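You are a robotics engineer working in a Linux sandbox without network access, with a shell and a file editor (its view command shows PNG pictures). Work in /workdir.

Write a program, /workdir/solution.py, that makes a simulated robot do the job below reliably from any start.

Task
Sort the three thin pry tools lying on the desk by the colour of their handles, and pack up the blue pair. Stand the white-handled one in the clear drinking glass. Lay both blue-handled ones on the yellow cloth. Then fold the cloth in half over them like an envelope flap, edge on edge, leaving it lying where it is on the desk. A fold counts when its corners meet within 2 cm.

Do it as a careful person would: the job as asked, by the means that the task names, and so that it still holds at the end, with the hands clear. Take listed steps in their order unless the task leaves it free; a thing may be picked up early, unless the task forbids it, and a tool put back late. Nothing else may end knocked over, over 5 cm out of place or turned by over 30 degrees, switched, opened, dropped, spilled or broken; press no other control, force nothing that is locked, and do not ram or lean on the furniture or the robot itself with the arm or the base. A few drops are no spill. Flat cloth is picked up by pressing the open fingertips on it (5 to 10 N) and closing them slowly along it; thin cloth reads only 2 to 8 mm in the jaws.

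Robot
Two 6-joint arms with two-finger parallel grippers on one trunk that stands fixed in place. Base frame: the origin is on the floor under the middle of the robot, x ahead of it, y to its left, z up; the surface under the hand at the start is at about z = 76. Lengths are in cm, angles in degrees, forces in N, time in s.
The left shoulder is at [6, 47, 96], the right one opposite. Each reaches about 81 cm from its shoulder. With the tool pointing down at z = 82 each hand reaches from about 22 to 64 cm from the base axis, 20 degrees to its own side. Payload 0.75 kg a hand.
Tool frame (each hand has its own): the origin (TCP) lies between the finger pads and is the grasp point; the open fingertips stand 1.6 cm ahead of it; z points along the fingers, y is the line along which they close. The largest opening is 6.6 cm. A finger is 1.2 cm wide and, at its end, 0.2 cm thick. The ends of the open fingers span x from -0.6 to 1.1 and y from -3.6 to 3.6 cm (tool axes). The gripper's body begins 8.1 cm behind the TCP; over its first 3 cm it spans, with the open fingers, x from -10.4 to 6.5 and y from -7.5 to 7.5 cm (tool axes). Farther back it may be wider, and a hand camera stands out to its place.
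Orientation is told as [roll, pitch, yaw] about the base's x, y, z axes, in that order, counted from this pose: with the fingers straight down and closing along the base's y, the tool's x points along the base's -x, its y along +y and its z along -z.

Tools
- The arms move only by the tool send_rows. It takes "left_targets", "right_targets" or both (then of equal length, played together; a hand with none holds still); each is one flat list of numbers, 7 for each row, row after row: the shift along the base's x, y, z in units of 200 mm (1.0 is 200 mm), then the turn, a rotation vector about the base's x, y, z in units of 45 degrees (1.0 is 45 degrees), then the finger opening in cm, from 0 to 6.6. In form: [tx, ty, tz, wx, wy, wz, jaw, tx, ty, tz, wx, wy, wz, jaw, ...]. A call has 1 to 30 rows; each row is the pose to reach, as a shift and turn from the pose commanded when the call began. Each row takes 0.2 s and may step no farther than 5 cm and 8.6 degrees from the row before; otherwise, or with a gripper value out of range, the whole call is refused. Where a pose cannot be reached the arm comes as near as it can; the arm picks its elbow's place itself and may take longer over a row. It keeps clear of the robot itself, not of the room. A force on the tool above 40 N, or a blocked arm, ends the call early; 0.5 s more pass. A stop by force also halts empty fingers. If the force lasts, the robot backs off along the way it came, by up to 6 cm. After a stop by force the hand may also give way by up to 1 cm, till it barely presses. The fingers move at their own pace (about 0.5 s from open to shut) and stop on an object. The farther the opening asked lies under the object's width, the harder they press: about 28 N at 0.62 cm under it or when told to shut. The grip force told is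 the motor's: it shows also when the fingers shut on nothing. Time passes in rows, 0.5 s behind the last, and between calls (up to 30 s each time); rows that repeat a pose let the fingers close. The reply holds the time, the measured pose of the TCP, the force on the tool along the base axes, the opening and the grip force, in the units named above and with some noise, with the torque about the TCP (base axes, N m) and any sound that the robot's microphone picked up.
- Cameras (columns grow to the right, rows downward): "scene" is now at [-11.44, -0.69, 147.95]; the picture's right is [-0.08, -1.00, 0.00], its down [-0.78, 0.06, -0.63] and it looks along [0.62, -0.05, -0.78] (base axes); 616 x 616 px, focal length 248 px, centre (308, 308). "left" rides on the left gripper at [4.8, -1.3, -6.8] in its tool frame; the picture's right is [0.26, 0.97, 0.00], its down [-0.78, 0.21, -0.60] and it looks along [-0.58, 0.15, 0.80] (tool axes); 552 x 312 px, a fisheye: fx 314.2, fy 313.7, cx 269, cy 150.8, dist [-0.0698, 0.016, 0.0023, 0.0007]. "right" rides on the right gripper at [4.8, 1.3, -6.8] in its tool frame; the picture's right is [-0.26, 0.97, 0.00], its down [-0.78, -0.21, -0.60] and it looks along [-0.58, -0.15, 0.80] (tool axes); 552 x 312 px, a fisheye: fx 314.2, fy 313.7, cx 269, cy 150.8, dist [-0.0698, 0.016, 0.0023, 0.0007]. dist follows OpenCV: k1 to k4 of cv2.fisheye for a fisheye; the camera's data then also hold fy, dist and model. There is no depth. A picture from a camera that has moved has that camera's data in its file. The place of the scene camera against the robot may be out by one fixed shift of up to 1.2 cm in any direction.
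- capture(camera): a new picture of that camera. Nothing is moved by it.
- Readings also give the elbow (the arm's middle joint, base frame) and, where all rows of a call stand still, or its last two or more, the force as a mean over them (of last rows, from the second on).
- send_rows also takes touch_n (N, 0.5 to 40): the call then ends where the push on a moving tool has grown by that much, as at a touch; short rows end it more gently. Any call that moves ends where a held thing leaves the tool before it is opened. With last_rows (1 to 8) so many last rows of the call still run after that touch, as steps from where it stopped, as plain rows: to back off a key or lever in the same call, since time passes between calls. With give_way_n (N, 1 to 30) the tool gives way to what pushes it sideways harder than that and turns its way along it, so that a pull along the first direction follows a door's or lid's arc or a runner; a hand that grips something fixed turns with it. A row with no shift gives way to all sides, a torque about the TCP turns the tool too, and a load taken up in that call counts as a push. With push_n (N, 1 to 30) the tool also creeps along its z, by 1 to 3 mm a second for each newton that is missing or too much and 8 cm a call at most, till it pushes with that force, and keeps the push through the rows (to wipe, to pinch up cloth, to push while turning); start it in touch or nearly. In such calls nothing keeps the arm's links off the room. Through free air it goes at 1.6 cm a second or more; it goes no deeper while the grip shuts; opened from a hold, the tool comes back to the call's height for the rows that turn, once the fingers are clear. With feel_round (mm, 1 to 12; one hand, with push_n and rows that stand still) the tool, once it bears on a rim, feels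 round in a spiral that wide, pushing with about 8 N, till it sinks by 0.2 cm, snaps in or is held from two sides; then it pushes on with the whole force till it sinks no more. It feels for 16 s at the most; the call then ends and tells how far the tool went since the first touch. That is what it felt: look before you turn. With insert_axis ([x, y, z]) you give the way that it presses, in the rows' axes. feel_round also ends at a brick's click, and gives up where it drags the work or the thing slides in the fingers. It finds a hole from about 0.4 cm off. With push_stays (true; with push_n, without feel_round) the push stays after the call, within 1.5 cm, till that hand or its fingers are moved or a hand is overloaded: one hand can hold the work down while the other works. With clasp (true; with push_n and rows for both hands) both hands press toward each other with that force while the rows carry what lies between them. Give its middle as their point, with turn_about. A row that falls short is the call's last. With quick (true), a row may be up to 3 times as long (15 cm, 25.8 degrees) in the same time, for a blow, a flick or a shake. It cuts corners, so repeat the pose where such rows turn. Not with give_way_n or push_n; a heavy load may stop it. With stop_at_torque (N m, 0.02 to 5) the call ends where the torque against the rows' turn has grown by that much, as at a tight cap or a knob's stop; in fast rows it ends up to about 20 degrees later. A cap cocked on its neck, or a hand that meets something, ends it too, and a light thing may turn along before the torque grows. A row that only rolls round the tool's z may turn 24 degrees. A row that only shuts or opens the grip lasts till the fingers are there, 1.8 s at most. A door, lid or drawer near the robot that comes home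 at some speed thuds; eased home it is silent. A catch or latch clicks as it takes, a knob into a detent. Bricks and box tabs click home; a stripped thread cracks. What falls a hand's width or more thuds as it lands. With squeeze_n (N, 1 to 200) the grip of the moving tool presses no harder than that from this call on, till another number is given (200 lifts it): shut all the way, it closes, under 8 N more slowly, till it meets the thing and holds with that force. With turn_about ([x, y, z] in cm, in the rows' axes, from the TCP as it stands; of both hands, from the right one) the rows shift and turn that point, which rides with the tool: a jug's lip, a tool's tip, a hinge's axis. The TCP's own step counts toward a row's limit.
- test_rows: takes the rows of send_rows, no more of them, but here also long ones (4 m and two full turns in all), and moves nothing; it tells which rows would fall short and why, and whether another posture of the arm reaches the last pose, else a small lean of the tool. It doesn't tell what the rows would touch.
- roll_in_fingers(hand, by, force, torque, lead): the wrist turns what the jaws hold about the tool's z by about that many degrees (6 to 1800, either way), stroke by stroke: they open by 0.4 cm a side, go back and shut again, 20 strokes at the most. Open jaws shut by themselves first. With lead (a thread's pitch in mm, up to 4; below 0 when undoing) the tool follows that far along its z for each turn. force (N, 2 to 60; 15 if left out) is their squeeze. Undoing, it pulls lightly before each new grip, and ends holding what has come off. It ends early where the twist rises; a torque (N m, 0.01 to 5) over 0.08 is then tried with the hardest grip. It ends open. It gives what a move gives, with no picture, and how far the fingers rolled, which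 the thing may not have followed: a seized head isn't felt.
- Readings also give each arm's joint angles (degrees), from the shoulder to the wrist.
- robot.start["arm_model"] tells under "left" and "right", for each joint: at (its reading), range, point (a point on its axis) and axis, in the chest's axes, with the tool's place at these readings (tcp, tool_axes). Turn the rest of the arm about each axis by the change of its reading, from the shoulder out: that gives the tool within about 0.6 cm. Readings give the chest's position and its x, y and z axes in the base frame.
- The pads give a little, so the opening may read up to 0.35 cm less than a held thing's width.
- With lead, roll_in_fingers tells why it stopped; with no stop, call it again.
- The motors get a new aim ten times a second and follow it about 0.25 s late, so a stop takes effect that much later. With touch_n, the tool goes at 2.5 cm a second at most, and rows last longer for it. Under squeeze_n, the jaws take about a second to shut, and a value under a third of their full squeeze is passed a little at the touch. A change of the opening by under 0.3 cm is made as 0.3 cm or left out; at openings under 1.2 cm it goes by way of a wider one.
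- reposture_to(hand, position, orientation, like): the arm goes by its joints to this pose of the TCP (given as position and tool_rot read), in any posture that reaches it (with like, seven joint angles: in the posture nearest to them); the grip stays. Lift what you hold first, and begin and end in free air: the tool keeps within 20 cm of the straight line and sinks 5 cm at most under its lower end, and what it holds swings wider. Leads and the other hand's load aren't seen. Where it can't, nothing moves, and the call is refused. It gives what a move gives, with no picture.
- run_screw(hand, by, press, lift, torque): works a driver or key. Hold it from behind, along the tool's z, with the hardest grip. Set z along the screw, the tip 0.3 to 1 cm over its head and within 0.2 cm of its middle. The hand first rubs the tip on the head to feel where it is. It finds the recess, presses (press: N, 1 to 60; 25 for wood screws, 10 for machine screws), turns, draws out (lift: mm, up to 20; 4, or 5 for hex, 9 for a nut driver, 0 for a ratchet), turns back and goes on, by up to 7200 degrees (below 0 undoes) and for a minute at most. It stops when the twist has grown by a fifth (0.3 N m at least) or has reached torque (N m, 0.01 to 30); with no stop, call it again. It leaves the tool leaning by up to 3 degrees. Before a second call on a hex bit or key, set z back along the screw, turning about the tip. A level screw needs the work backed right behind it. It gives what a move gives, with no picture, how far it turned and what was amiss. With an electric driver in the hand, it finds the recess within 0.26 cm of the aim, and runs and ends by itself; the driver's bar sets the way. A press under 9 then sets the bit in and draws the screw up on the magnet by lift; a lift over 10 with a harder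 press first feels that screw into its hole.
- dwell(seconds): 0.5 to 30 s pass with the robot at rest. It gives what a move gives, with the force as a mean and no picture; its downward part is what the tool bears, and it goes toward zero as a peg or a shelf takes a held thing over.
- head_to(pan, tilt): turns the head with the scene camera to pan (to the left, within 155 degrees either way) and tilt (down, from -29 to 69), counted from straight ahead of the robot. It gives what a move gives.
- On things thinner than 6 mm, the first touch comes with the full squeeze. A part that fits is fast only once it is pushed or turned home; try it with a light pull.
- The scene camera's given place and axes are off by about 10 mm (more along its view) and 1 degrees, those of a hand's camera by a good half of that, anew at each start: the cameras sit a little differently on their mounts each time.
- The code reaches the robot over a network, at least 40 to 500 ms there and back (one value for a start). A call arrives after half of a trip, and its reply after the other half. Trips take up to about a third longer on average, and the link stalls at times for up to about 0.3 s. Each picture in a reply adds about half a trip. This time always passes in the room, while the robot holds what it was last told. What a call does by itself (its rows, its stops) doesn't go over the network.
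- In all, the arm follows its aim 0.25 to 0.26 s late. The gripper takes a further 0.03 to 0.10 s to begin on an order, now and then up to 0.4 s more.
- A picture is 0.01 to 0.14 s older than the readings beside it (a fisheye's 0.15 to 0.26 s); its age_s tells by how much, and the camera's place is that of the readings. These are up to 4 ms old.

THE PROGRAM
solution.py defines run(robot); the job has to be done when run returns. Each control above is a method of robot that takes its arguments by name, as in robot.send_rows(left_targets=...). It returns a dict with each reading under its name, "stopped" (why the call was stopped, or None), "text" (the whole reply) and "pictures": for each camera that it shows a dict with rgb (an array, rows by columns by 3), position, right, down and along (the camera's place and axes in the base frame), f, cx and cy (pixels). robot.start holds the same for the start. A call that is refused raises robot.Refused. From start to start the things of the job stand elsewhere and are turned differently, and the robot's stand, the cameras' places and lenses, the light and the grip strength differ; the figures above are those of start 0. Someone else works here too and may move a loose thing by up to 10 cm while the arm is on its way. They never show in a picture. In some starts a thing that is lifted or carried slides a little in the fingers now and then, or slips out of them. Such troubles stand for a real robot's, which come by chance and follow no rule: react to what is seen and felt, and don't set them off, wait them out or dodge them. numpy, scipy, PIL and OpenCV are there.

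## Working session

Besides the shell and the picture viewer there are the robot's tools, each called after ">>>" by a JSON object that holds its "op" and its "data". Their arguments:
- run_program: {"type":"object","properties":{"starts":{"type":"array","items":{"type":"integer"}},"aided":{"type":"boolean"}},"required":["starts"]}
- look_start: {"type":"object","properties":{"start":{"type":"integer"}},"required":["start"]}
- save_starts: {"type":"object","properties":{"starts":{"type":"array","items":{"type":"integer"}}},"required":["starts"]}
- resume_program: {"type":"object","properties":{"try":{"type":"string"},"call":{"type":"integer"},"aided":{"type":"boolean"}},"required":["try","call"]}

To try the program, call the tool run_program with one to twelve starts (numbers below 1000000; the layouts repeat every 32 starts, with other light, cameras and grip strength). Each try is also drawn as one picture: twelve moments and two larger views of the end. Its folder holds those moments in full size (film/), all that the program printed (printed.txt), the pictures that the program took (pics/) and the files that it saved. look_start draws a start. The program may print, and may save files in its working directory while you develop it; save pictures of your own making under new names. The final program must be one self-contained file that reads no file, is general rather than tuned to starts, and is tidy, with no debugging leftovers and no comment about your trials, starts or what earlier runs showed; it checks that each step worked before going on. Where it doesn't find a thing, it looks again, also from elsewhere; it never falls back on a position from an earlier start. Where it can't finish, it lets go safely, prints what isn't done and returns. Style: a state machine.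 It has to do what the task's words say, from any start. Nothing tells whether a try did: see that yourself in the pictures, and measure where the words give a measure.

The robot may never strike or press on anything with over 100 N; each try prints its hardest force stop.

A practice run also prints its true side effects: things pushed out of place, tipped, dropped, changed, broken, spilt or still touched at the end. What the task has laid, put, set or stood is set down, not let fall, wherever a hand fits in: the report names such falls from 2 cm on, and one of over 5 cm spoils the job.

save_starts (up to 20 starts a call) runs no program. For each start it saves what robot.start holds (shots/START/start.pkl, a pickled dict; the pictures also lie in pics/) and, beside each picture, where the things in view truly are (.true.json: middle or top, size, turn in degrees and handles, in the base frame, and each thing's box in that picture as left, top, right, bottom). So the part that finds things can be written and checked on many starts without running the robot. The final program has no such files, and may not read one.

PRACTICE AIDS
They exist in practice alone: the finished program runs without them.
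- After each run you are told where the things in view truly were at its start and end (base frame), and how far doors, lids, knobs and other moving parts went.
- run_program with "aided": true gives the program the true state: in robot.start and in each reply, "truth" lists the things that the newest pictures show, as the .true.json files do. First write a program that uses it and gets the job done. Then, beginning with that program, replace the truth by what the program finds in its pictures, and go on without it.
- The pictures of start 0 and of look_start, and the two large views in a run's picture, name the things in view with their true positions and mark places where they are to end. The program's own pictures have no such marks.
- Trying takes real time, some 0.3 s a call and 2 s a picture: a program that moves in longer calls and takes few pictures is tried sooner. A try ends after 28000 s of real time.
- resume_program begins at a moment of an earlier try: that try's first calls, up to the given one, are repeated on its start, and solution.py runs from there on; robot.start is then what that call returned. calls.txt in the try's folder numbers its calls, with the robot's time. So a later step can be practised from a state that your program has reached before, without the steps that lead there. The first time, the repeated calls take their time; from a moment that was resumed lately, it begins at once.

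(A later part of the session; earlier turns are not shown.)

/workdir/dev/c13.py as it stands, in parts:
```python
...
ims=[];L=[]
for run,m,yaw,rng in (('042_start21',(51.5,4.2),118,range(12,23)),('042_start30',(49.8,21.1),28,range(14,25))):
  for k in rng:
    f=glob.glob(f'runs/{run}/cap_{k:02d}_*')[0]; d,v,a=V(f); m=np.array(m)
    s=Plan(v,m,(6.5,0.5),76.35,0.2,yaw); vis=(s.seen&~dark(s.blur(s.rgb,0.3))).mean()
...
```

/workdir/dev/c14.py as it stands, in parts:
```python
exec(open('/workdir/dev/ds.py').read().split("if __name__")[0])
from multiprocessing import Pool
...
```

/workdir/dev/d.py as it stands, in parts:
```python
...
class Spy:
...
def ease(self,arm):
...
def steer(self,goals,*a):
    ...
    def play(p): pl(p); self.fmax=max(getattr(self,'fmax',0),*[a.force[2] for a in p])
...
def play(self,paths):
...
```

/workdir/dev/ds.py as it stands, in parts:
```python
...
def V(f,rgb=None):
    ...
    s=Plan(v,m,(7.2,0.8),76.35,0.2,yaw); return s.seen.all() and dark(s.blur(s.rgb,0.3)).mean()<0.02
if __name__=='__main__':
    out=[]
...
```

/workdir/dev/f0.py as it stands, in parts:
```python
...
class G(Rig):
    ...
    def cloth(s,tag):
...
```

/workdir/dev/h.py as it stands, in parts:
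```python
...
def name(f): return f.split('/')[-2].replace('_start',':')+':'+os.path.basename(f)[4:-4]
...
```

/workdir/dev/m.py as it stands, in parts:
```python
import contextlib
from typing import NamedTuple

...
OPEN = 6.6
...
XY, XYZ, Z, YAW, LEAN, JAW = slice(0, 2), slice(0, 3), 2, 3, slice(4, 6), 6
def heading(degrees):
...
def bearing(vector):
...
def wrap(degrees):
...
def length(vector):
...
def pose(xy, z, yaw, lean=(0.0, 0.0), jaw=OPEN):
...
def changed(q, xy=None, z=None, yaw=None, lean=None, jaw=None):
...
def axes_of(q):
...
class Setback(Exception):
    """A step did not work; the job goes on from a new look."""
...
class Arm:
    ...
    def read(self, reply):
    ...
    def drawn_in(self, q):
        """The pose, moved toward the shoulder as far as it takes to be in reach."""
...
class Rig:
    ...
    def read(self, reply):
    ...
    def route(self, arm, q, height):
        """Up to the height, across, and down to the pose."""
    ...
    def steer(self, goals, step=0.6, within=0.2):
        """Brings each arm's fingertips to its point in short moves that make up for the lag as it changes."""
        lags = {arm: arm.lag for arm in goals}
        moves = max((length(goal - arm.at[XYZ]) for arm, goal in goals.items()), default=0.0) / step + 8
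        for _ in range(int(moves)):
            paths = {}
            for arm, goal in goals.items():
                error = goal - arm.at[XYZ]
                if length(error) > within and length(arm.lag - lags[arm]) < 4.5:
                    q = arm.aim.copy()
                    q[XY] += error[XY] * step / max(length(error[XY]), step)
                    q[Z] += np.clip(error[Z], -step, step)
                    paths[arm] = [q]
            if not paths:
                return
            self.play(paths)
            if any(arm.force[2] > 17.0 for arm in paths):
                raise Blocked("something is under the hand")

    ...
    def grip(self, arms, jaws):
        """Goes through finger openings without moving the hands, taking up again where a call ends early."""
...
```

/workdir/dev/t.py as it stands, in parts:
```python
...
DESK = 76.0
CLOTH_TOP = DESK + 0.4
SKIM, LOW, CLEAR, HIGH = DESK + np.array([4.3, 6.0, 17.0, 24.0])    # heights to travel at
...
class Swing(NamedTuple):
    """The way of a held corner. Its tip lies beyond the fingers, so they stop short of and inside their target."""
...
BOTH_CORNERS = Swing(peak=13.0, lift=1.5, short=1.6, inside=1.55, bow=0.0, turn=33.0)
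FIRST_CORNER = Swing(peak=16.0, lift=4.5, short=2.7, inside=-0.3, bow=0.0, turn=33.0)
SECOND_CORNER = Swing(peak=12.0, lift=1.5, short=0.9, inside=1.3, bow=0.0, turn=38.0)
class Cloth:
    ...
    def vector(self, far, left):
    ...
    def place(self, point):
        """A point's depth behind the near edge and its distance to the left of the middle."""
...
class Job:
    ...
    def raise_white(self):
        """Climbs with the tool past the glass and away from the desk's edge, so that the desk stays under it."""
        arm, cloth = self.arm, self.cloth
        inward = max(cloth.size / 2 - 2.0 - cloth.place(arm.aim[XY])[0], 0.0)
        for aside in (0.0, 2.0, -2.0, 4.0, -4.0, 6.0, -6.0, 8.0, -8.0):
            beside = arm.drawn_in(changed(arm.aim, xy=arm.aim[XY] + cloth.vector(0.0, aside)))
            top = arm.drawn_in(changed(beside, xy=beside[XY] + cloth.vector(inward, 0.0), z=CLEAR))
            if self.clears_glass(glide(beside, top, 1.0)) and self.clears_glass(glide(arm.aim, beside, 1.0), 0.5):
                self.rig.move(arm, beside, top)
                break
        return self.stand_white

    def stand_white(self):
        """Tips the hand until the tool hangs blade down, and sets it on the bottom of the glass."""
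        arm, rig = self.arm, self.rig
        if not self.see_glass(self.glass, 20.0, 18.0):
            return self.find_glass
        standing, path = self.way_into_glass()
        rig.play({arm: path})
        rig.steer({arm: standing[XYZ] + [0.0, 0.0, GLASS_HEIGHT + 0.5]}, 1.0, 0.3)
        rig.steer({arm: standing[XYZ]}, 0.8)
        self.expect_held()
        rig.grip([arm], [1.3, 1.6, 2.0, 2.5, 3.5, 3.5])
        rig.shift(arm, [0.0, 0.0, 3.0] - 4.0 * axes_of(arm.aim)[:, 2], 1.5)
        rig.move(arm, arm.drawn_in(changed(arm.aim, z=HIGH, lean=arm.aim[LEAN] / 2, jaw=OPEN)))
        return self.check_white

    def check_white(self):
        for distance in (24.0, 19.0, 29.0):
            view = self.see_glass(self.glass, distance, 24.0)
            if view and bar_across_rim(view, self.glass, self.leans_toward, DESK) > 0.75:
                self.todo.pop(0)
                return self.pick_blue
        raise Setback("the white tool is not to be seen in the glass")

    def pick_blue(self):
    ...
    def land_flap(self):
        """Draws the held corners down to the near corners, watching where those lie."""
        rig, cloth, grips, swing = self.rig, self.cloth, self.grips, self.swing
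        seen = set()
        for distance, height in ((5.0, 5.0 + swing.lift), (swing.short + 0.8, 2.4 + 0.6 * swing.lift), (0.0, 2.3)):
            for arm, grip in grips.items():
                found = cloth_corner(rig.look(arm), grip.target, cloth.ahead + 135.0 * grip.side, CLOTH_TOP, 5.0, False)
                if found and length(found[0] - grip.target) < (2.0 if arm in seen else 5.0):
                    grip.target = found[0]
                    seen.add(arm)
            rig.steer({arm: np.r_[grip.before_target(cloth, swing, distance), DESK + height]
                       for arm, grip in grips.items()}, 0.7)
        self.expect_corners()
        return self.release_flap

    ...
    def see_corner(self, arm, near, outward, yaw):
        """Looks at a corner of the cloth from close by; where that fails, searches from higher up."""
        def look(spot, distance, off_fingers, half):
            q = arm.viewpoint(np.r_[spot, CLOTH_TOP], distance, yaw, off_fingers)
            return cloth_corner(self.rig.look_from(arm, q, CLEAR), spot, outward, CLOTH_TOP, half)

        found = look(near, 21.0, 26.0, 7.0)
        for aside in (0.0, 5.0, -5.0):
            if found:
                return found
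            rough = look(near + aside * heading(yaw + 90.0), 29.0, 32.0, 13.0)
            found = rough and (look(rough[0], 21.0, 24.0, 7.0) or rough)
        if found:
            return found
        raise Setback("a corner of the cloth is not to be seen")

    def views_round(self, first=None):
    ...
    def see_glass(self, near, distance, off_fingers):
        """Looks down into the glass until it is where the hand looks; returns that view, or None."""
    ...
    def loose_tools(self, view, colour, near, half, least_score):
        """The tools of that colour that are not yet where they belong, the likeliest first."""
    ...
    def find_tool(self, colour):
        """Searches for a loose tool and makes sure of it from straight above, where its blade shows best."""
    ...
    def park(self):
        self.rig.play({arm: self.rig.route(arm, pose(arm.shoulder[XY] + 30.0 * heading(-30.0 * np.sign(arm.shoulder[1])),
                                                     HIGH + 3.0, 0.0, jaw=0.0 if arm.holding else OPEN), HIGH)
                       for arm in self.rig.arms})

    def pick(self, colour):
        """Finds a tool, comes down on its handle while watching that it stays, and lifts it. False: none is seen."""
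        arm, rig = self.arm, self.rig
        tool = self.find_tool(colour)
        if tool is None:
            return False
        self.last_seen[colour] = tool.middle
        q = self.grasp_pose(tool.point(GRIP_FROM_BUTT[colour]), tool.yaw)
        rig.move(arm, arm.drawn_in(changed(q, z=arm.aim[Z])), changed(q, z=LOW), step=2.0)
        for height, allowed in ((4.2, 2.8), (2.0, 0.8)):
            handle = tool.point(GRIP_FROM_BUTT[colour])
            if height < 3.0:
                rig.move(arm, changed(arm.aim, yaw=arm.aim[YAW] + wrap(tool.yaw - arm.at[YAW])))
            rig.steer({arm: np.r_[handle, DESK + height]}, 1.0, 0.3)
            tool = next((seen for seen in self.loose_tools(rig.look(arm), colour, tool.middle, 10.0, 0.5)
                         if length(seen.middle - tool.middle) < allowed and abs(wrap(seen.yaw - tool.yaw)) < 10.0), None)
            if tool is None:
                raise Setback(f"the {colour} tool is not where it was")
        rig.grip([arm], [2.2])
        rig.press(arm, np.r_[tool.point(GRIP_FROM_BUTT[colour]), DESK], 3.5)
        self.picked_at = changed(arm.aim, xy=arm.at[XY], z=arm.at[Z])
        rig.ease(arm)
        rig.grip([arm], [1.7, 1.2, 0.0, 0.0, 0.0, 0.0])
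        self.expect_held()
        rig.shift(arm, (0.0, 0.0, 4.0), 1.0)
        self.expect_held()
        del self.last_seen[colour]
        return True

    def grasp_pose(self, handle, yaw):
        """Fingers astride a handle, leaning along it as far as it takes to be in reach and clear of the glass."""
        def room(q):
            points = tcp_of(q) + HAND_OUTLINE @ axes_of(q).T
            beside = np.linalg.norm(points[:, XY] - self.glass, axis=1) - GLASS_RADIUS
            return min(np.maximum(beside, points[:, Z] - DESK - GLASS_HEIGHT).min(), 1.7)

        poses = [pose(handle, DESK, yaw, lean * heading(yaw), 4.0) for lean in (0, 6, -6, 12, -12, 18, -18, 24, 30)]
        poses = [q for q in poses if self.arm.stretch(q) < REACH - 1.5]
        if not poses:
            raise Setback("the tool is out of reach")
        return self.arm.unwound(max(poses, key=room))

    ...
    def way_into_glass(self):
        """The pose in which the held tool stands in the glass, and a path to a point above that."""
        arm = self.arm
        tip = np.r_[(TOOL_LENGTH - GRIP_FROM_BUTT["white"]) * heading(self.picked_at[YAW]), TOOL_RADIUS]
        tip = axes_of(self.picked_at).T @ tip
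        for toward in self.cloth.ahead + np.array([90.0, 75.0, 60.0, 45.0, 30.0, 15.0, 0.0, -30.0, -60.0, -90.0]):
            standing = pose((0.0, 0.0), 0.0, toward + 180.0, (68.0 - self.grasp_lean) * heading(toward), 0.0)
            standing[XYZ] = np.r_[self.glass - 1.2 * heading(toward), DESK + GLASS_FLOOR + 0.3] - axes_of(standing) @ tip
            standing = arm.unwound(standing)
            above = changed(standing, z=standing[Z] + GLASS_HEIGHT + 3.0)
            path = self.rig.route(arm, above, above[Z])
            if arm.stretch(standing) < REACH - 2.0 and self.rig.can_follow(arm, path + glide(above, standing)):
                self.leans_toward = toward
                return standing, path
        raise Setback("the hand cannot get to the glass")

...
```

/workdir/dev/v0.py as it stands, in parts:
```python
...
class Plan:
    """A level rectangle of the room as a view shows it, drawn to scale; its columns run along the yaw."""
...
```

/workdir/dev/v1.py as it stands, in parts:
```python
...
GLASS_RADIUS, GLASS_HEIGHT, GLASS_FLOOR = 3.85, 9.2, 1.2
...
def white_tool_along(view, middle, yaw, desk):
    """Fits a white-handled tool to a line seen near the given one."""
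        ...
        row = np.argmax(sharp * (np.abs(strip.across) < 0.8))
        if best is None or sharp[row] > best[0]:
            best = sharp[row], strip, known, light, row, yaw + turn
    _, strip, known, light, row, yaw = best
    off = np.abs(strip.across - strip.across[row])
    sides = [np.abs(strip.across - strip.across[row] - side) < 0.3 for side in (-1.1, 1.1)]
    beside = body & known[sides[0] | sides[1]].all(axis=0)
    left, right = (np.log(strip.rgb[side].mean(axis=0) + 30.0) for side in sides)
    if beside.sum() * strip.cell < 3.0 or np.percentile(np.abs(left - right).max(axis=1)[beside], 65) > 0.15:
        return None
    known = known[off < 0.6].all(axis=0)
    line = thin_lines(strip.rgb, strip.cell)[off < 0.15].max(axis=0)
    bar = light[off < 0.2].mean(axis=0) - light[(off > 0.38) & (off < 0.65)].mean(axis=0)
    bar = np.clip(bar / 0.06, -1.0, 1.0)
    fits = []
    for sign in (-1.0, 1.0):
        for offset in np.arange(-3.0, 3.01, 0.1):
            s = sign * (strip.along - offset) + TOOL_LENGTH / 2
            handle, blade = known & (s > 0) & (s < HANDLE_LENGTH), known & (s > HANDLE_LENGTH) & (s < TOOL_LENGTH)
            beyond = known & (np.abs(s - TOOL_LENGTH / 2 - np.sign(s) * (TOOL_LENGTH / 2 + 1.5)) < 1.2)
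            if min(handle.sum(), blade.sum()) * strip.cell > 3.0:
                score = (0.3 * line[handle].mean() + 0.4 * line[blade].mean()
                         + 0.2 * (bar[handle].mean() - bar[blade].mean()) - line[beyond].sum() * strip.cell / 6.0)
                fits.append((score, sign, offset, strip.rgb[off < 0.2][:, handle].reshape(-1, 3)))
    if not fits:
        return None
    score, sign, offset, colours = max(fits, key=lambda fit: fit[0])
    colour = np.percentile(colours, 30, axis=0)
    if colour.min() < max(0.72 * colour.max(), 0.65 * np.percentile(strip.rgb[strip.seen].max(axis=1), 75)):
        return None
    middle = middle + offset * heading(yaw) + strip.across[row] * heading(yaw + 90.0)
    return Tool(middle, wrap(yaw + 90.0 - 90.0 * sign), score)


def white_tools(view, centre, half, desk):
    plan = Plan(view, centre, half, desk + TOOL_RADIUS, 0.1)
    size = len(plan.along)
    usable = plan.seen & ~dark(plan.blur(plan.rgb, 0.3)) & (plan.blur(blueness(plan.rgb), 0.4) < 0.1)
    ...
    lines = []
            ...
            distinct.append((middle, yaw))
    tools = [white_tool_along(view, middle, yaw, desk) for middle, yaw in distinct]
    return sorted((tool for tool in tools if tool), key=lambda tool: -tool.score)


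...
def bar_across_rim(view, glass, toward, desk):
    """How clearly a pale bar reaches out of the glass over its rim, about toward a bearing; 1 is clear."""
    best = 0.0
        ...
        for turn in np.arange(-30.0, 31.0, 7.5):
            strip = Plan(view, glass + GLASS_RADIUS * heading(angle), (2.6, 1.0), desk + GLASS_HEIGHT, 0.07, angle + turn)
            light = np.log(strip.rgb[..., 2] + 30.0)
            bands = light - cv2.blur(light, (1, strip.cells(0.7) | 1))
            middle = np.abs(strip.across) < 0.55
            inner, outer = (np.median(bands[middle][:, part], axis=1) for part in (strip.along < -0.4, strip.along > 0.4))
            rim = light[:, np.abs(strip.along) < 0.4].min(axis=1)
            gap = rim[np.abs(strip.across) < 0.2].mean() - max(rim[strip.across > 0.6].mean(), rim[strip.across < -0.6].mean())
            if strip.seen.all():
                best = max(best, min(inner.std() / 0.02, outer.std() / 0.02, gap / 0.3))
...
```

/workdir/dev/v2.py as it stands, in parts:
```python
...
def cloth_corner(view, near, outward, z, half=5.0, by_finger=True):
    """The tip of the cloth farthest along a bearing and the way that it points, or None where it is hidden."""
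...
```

```bash
cd /workdir; cat > dev/c15.py <<'E'
exec(open('/workdir/dev/ds.py').read().split("if __name__")[0])
src=open('dev/v1.py').read()
src=src.replace("    if beside.sum() * strip.cell < 3.0","    if DBG: print('side',round(float(np.percentile(np.abs(left - right).max(axis=1)[beside], 65)),2) if beside.any() else None,end=' ')\n    if beside.sum() * strip.cell < 3.0")
src=src.replace("    if colour.min() < max(","    if DBG: print('sc',round(float(score),2),'sign',sign,round(offset,1),'col',colour.round(),round(float(np.percentile(strip.rgb[strip.seen].max(axis=1), 75))),end=' ')\n    if colour.min() < max(")
src=src.replace("    tools = [white_tool_along(view, middle, yaw, desk) for middle, yaw in distinct]","    global CAND; CAND=distinct,lines\n    tools = [white_tool_along(view, middle, yaw, desk) for middle, yaw in distinct]")
exec(src)
for run,m,yaw,rng in (('042_start21',(53.8,5.8),-58,(15,18,21)),('042_start30',(50.6,19.5),28,(14,16,17,18,22))):
  for k in rng:
    f=glob.glob(f'runs/{run}/cap_{k:02d}_*')[0]; d,v,a=V(f); m=np.array(m)
    DBG=False; white_tools(v,m-[5,0],22.,76.); D,Ls=CAND
    near=[l for l in Ls if length(l[1]-m)<3.5 and abs(wrap(2*(l[2]-yaw)))<20]
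    print('\n',name(f)[4:9],'cands',len(D),'rank',[i for i,(q,y) in enumerate(D) if length(q-m)<3.5],'peak',round(max([l[0] for l in near]+[0]),2),end=' ')
    if near: l=max(near,key=lambda l:l[0]); DBG=True; white_tool_along(v,l[1],l[2],76.)
E
python3 dev/c15.py
```

```text
 21:15 cands 6 rank [0, 3] peak 0.95 side 0.09 sc 0.6 sign -1.0 0.4 col [189. 185. 171.] 191 
 21:18 cands 6 rank [0, 4] peak 0.92 side 0.09 sc 0.5 sign 1.0 0.9 col [136. 120.  64.] 193 
 21:21 cands 6 rank [0] peak 0.92 side 0.4 
 30:14 cands 6 rank [1] peak 0.78 side 0.14 sc 0.36 sign 1.0 -0.4 col [191. 192. 192.] 207 
 30:16 cands 6 rank [1] peak 0.82 side 0.09 sc 0.27 sign 1.0 -1.3 col [200. 200. 200.] 210 
 30:17 cands 6 rank [3] peak 0.79 side 0.09 sc 0.29 sign -1.0 -1.5 col [131. 150. 135.] 234 
 30:18 cands 6 rank [] peak 0.68 side 0.13 sc 0.45 sign 1.0 0.0 col [179. 180. 181.] 225 
 30:22 cands 6 rank [2] peak 0.87 side 0.09 sc 0.29 sign 1.0 -1.5 col [215. 215. 215.] 224 
```

```bash
cd /workdir; python3 - <<'E'
def edit(p,pairs):
    s=open(p).read()
    for a,b in pairs:
        assert s.count(a)==1,(p,s.count(a),a); s=s.replace(a,b)
    open(p,'w').write(s)
edit('dev/v1.py',[
('''    bar = np.clip(bar / 0.06, -1.0, 1.0)
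''','''    paler = np.ptp(left + right, axis=1) / 2 - np.ptp(np.log(strip.rgb[off < 0.2].mean(axis=0) + 30.0), axis=1)
    bar = np.clip(bar / 0.06, -1.0, 1.0) + 2.0 * np.clip(paler - 0.3, 0.0, 0.6)
''')])
edit('dev/t.py',[
('''        for aside in (0.0, 2.0, -2.0, 4.0, -4.0, 6.0, -6.0, 8.0, -8.0):
            beside = arm.drawn_in(changed(arm.aim, xy=arm.aim[XY] + cloth.vector(0.0, aside)))
''','''        away = np.sign(cloth.place(arm.aim[XY])[1] - cloth.place(self.tool_spot)[1])    # from the other tools
        for aside in away * np.arange(0.0, 13.0, 2.0):
            beside = arm.drawn_in(changed(arm.aim, xy=arm.aim[XY] + cloth.vector(0.0, aside)))
'''),
('''        standing, path = self.way_into_glass()
        rig.play({arm: path})
        rig.steer({arm: standing[XYZ] + [0.0, 0.0, GLASS_HEIGHT + 0.5]}, 1.0, 0.3)
        rig.steer({arm: standing[XYZ]}, 0.8)
''','''        standing, path = self.way_into_glass()
        rig.play({arm: path})
        self.leans_toward = bearing(standing[LEAN])
        rig.steer({arm: standing[XYZ] + [0.0, 0.0, GLASS_HEIGHT + 0.5]}, 1.0, 0.3)
        try:
            rig.steer({arm: standing[XYZ]}, 0.8)
        except Blocked:
            if arm.at[Z] > standing[Z] + 3.5:
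                raise
            rig.ease(arm)   # the tool hangs lower than it was taken, and is on the bottom already
'''),
('''                self.leans_toward = toward
''',''),
('''        for distance in (24.0, 19.0, 29.0):
            view = self.see_glass(self.glass, distance, 24.0)
            if view and bar_across_rim(view, self.glass, self.leans_toward, DESK) > 0.75:
                self.todo.pop(0)
                return self.pick_blue
        raise Setback("the white tool is not to be seen in the glass")
''','''        """The tool has to show in the glass; where it shows only faintly, it must not be on the desk either."""
        shows = 0.0
        for distance in (24.0, 19.0, 29.0):
            view = self.see_glass(self.glass, distance, 24.0)
            shows = max(shows, bar_across_rim(view, self.glass, self.leans_toward, DESK) if view else 0.0)
            if shows > 1.1:
                break
        if shows < 0.75 or shows <= 1.1 and self.find_tool("white"):
            raise Setback("the white tool is not to be seen in the glass")
        self.todo.pop(0)
        return self.pick_blue
'''),
("for lean in (0, 6, -6, 12, -12, 18, -18, 24, 30)]","for lean in (*range(0, 37, 6), -6, -12, -18)]"),
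("FIRST_CORNER = Swing(peak=16.0, lift=4.5, short=2.7, inside=-0.3,","FIRST_CORNER = Swing(peak=16.0, lift=4.5, short=2.7, inside=-0.3,"),
])
E
python3 dev/c15.py | head -5; time python3 dev/c14.py
```

```text
 21:15 cands 6 rank [0, 3] peak 0.95 side 0.09 sc 0.72 sign -1.0 0.2 col [189. 185. 171.] 191 
 21:18 cands 6 rank [0, 4] peak 0.92 side 0.09 sc 0.54 sign -1.0 0.7 col [198. 194. 185.] 193 
 21:21 cands 6 rank [0] peak 0.92 side 0.4 
 30:14 cands 6 rank [1] peak 0.78 side 0.14 sc 0.35 sign 1.0 -0.4 col [191. 192. 192.] 207 
151 hits 51 hits>.6 48
false [('036:4:11_f', 0.64, [30.0, 28.0]), ('042:29:21_', 0.53, [47.0, 40.0]), ('042:30:24_', 0.52, [48.0, 17.0])]
drops [('21:05', 0.88), ('21:07', 0.94), ('21:12', 0), ('21:13', 0), ('21:14', 0), ('21:15', 0.72), ('21:16', 0), ('21:17', 0), ('21:18', 0.57), ('21:19', 0), ('21:20', 0), ('21:21', 0), ('21:25', 0), ('21:26', 0), ('21:27', 0), ('21:28', 0.72), ('30:05', 0.72), ('30:07', 0.71), ('30:10', 0.7), ('30:14', 0.39), ('30:15', 0), ('30:16', 0.25), ('30:17', 0), ('30:18', 0), ('30:19', 0), ('30:20', 0), ('30:21', 0), ('30:22', 0.32), ('30:23', 0), ('30:24', 0), ('30:25', 0), ('30:26', 0)]
real	1m52.930s
user	3m12.302s
sys	0m17.211s
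```

```bash
cd /workdir; python3 - <<'E'
def edit(p,pairs):
    s=open(p).read()
    for a,b in pairs:
        assert s.count(a)==1,(p,s.count(a),a); s=s.replace(a,b)
    open(p,'w').write(s)
edit('dev/m.py',[('import contextlib\n','''"""Stands the white pry tool in the glass, lays the two blue ones on the cloth and folds the cloth over them.

Lengths are in cm, angles in degrees, forces in N, all in the robot's base frame.
"""
import contextlib
''')])
edit('dev/t.py',[('''            if found:
                return found
            rough = look(near + aside * heading(yaw + 90.0), 29.0, 32.0, 13.0)
            found = rough and (look(rough[0], 21.0, 24.0, 7.0) or rough)
        if found:
            return found
        raise Setback("a corner of the cloth is not to be seen")
''','''            if not found:
                rough = look(near + aside * heading(yaw + 90.0), 29.0, 32.0, 13.0)
                found = rough and (look(rough[0], 21.0, 24.0, 7.0) or rough)
        if not found:
            raise Setback("a corner of the cloth is not to be seen")
        return found
'''),
('''        self.rig.play({arm: self.rig.route(arm, pose(arm.shoulder[XY] + 30.0 * heading(-30.0 * np.sign(arm.shoulder[1])),
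                                                     HIGH + 3.0, 0.0, jaw=0.0 if arm.holding else OPEN), HIGH)
                       for arm in self.rig.arms})
''','''        paths = {}
        for arm in self.rig.arms:
            spot = arm.shoulder[XY] + 30.0 * heading(-30.0 * np.sign(arm.shoulder[1]))
            paths[arm] = self.rig.route(arm, pose(spot, HIGH + 3.0, 0.0, jaw=0.0 if arm.holding else OPEN), HIGH)
        self.rig.play(paths)
'''),
('''            tool = next((seen for seen in self.loose_tools(rig.look(arm), colour, tool.middle, 10.0, 0.5)
                         if length(seen.middle - tool.middle) < allowed and abs(wrap(seen.yaw - tool.yaw)) < 10.0), None)
            if tool is None:
                raise Setback(f"the {colour} tool is not where it was")
''','''            same = [seen for seen in self.loose_tools(rig.look(arm), colour, tool.middle, 10.0, 0.5)
                    if length(seen.middle - tool.middle) < allowed and abs(wrap(seen.yaw - tool.yaw)) < 10.0]
            if not same:
                raise Setback(f"the {colour} tool is not where it was")
            tool = same[0]
'''),
('''            standing[XYZ] = np.r_[self.glass - 1.2 * heading(toward), DESK + GLASS_FLOOR + 0.3] - axes_of(standing) @ tip
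''','''            foot = np.r_[self.glass - 1.2 * heading(toward), DESK + GLASS_FLOOR + 0.3]
            standing[XYZ] = foot - axes_of(standing) @ tip
'''),
('''                found = cloth_corner(rig.look(arm), grip.target, cloth.ahead + 135.0 * grip.side, CLOTH_TOP, 5.0, False)
''','''                outward = cloth.ahead + 135.0 * grip.side
                found = cloth_corner(rig.look(arm), grip.target, outward, CLOTH_TOP, by_finger=False)
'''),
])
edit('dev/v1.py',[('''            strip = Plan(view, glass + GLASS_RADIUS * heading(angle), (2.6, 1.0), desk + GLASS_HEIGHT, 0.07, angle + turn)
''','''            on_rim = glass + GLASS_RADIUS * heading(angle)
            strip = Plan(view, on_rim, (2.6, 1.0), desk + GLASS_HEIGHT, 0.07, angle + turn)
'''),
('''            middle = np.abs(strip.across) < 0.55
            inner, outer = (np.median(bands[middle][:, part], axis=1) for part in (strip.along < -0.4, strip.along > 0.4))
''','''            bands = bands[np.abs(strip.across) < 0.55]
            inner, outer = (np.median(bands[:, sign * strip.along > 0.4], axis=1) for sign in (-1, 1))
'''),
('''            gap = rim[np.abs(strip.across) < 0.2].mean() - max(rim[strip.across > 0.6].mean(), rim[strip.across < -0.6].mean())
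''','''            gap = rim[np.abs(strip.across) < 0.2].mean() - max(rim[sign * strip.across > 0.6].mean() for sign in (-1, 1))
''')])
E
cat > dev/final.sh <<'E'
#!/bin/bash
cd /workdir/dev; cat m.py v0.py v1.py v2.py t.py > ../solution.py; cd ..; python3 -m py_compile solution.py
awk 'length>120{print "long",NR": "$0}' solution.py
python3 - <<'P'
import ast,re,builtins
s=open('/workdir/solution.py').read(); t=ast.parse(s)
names=set()
for n in ast.walk(t):
    if isinstance(n,(ast.FunctionDef,ast.ClassDef)): names.add(n.name)
    elif isinstance(n,ast.Name) and isinstance(n.ctx,ast.Store): names.add(n.id)
    elif isinstance(n,ast.Attribute) and isinstance(n.ctx,ast.Store): names.add(n.attr)
    elif isinstance(n,ast.arg): names.add(n.arg)
    elif isinstance(n,ast.alias): names.add(n.asname or n.name)
loads={n.id for n in ast.walk(t) if isinstance(n,ast.Name) and isinstance(n.ctx,ast.Load)}|{n.attr for n in ast.walk(t) if isinstance(n,ast.Attribute) and isinstance(n.ctx,ast.Load)}
print('unused',sorted(names-loads)); print('undefined',sorted({n.id for n in ast.walk(t) if isinstance(n,ast.Name)}-names-set(dir(builtins))))
for f in ast.walk(t):
    if isinstance(f,ast.FunctionDef):
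        st={n.id for n in ast.walk(f) if isinstance(n,ast.Name) and isinstance(n.ctx,ast.Store)}|{a.arg for a in f.args.args}
        ld={n.id for n in ast.walk(f) if isinstance(n,ast.Name) and isinstance(n.ctx,ast.Load)}
        if st-ld-{'_','self'}: print(f.name,st-ld-{'_','self'})
print(len(s.splitlines()),'lines')
P
E
bash dev/final.sh
```

```text
long 564:             gap = rim[np.abs(strip.across) < 0.2].mean() - max(rim[sign * strip.across > 0.6].mean() for sign in (-1, 1))
unused ['_', '__init__']
undefined ['trouble']
1277 lines
```

```bash
cd /workdir; python3 - <<'E'
p='dev/v1.py'; s=open(p).read()
a="            gap = rim[np.abs(strip.across) < 0.2].mean() - max(rim[sign * strip.across > 0.6].mean() for sign in (-1, 1))\n"
b="            gap = min(rim[np.abs(strip.across) < 0.2].mean() - rim[sign * strip.across > 0.6].mean()\n                      for sign in (-1, 1))\n"
assert a in s; open(p,'w').write(s.replace(a,b))
E
bash dev/final.sh
```

```text
unused ['_', '__init__']
undefined ['trouble']
1278 lines
```

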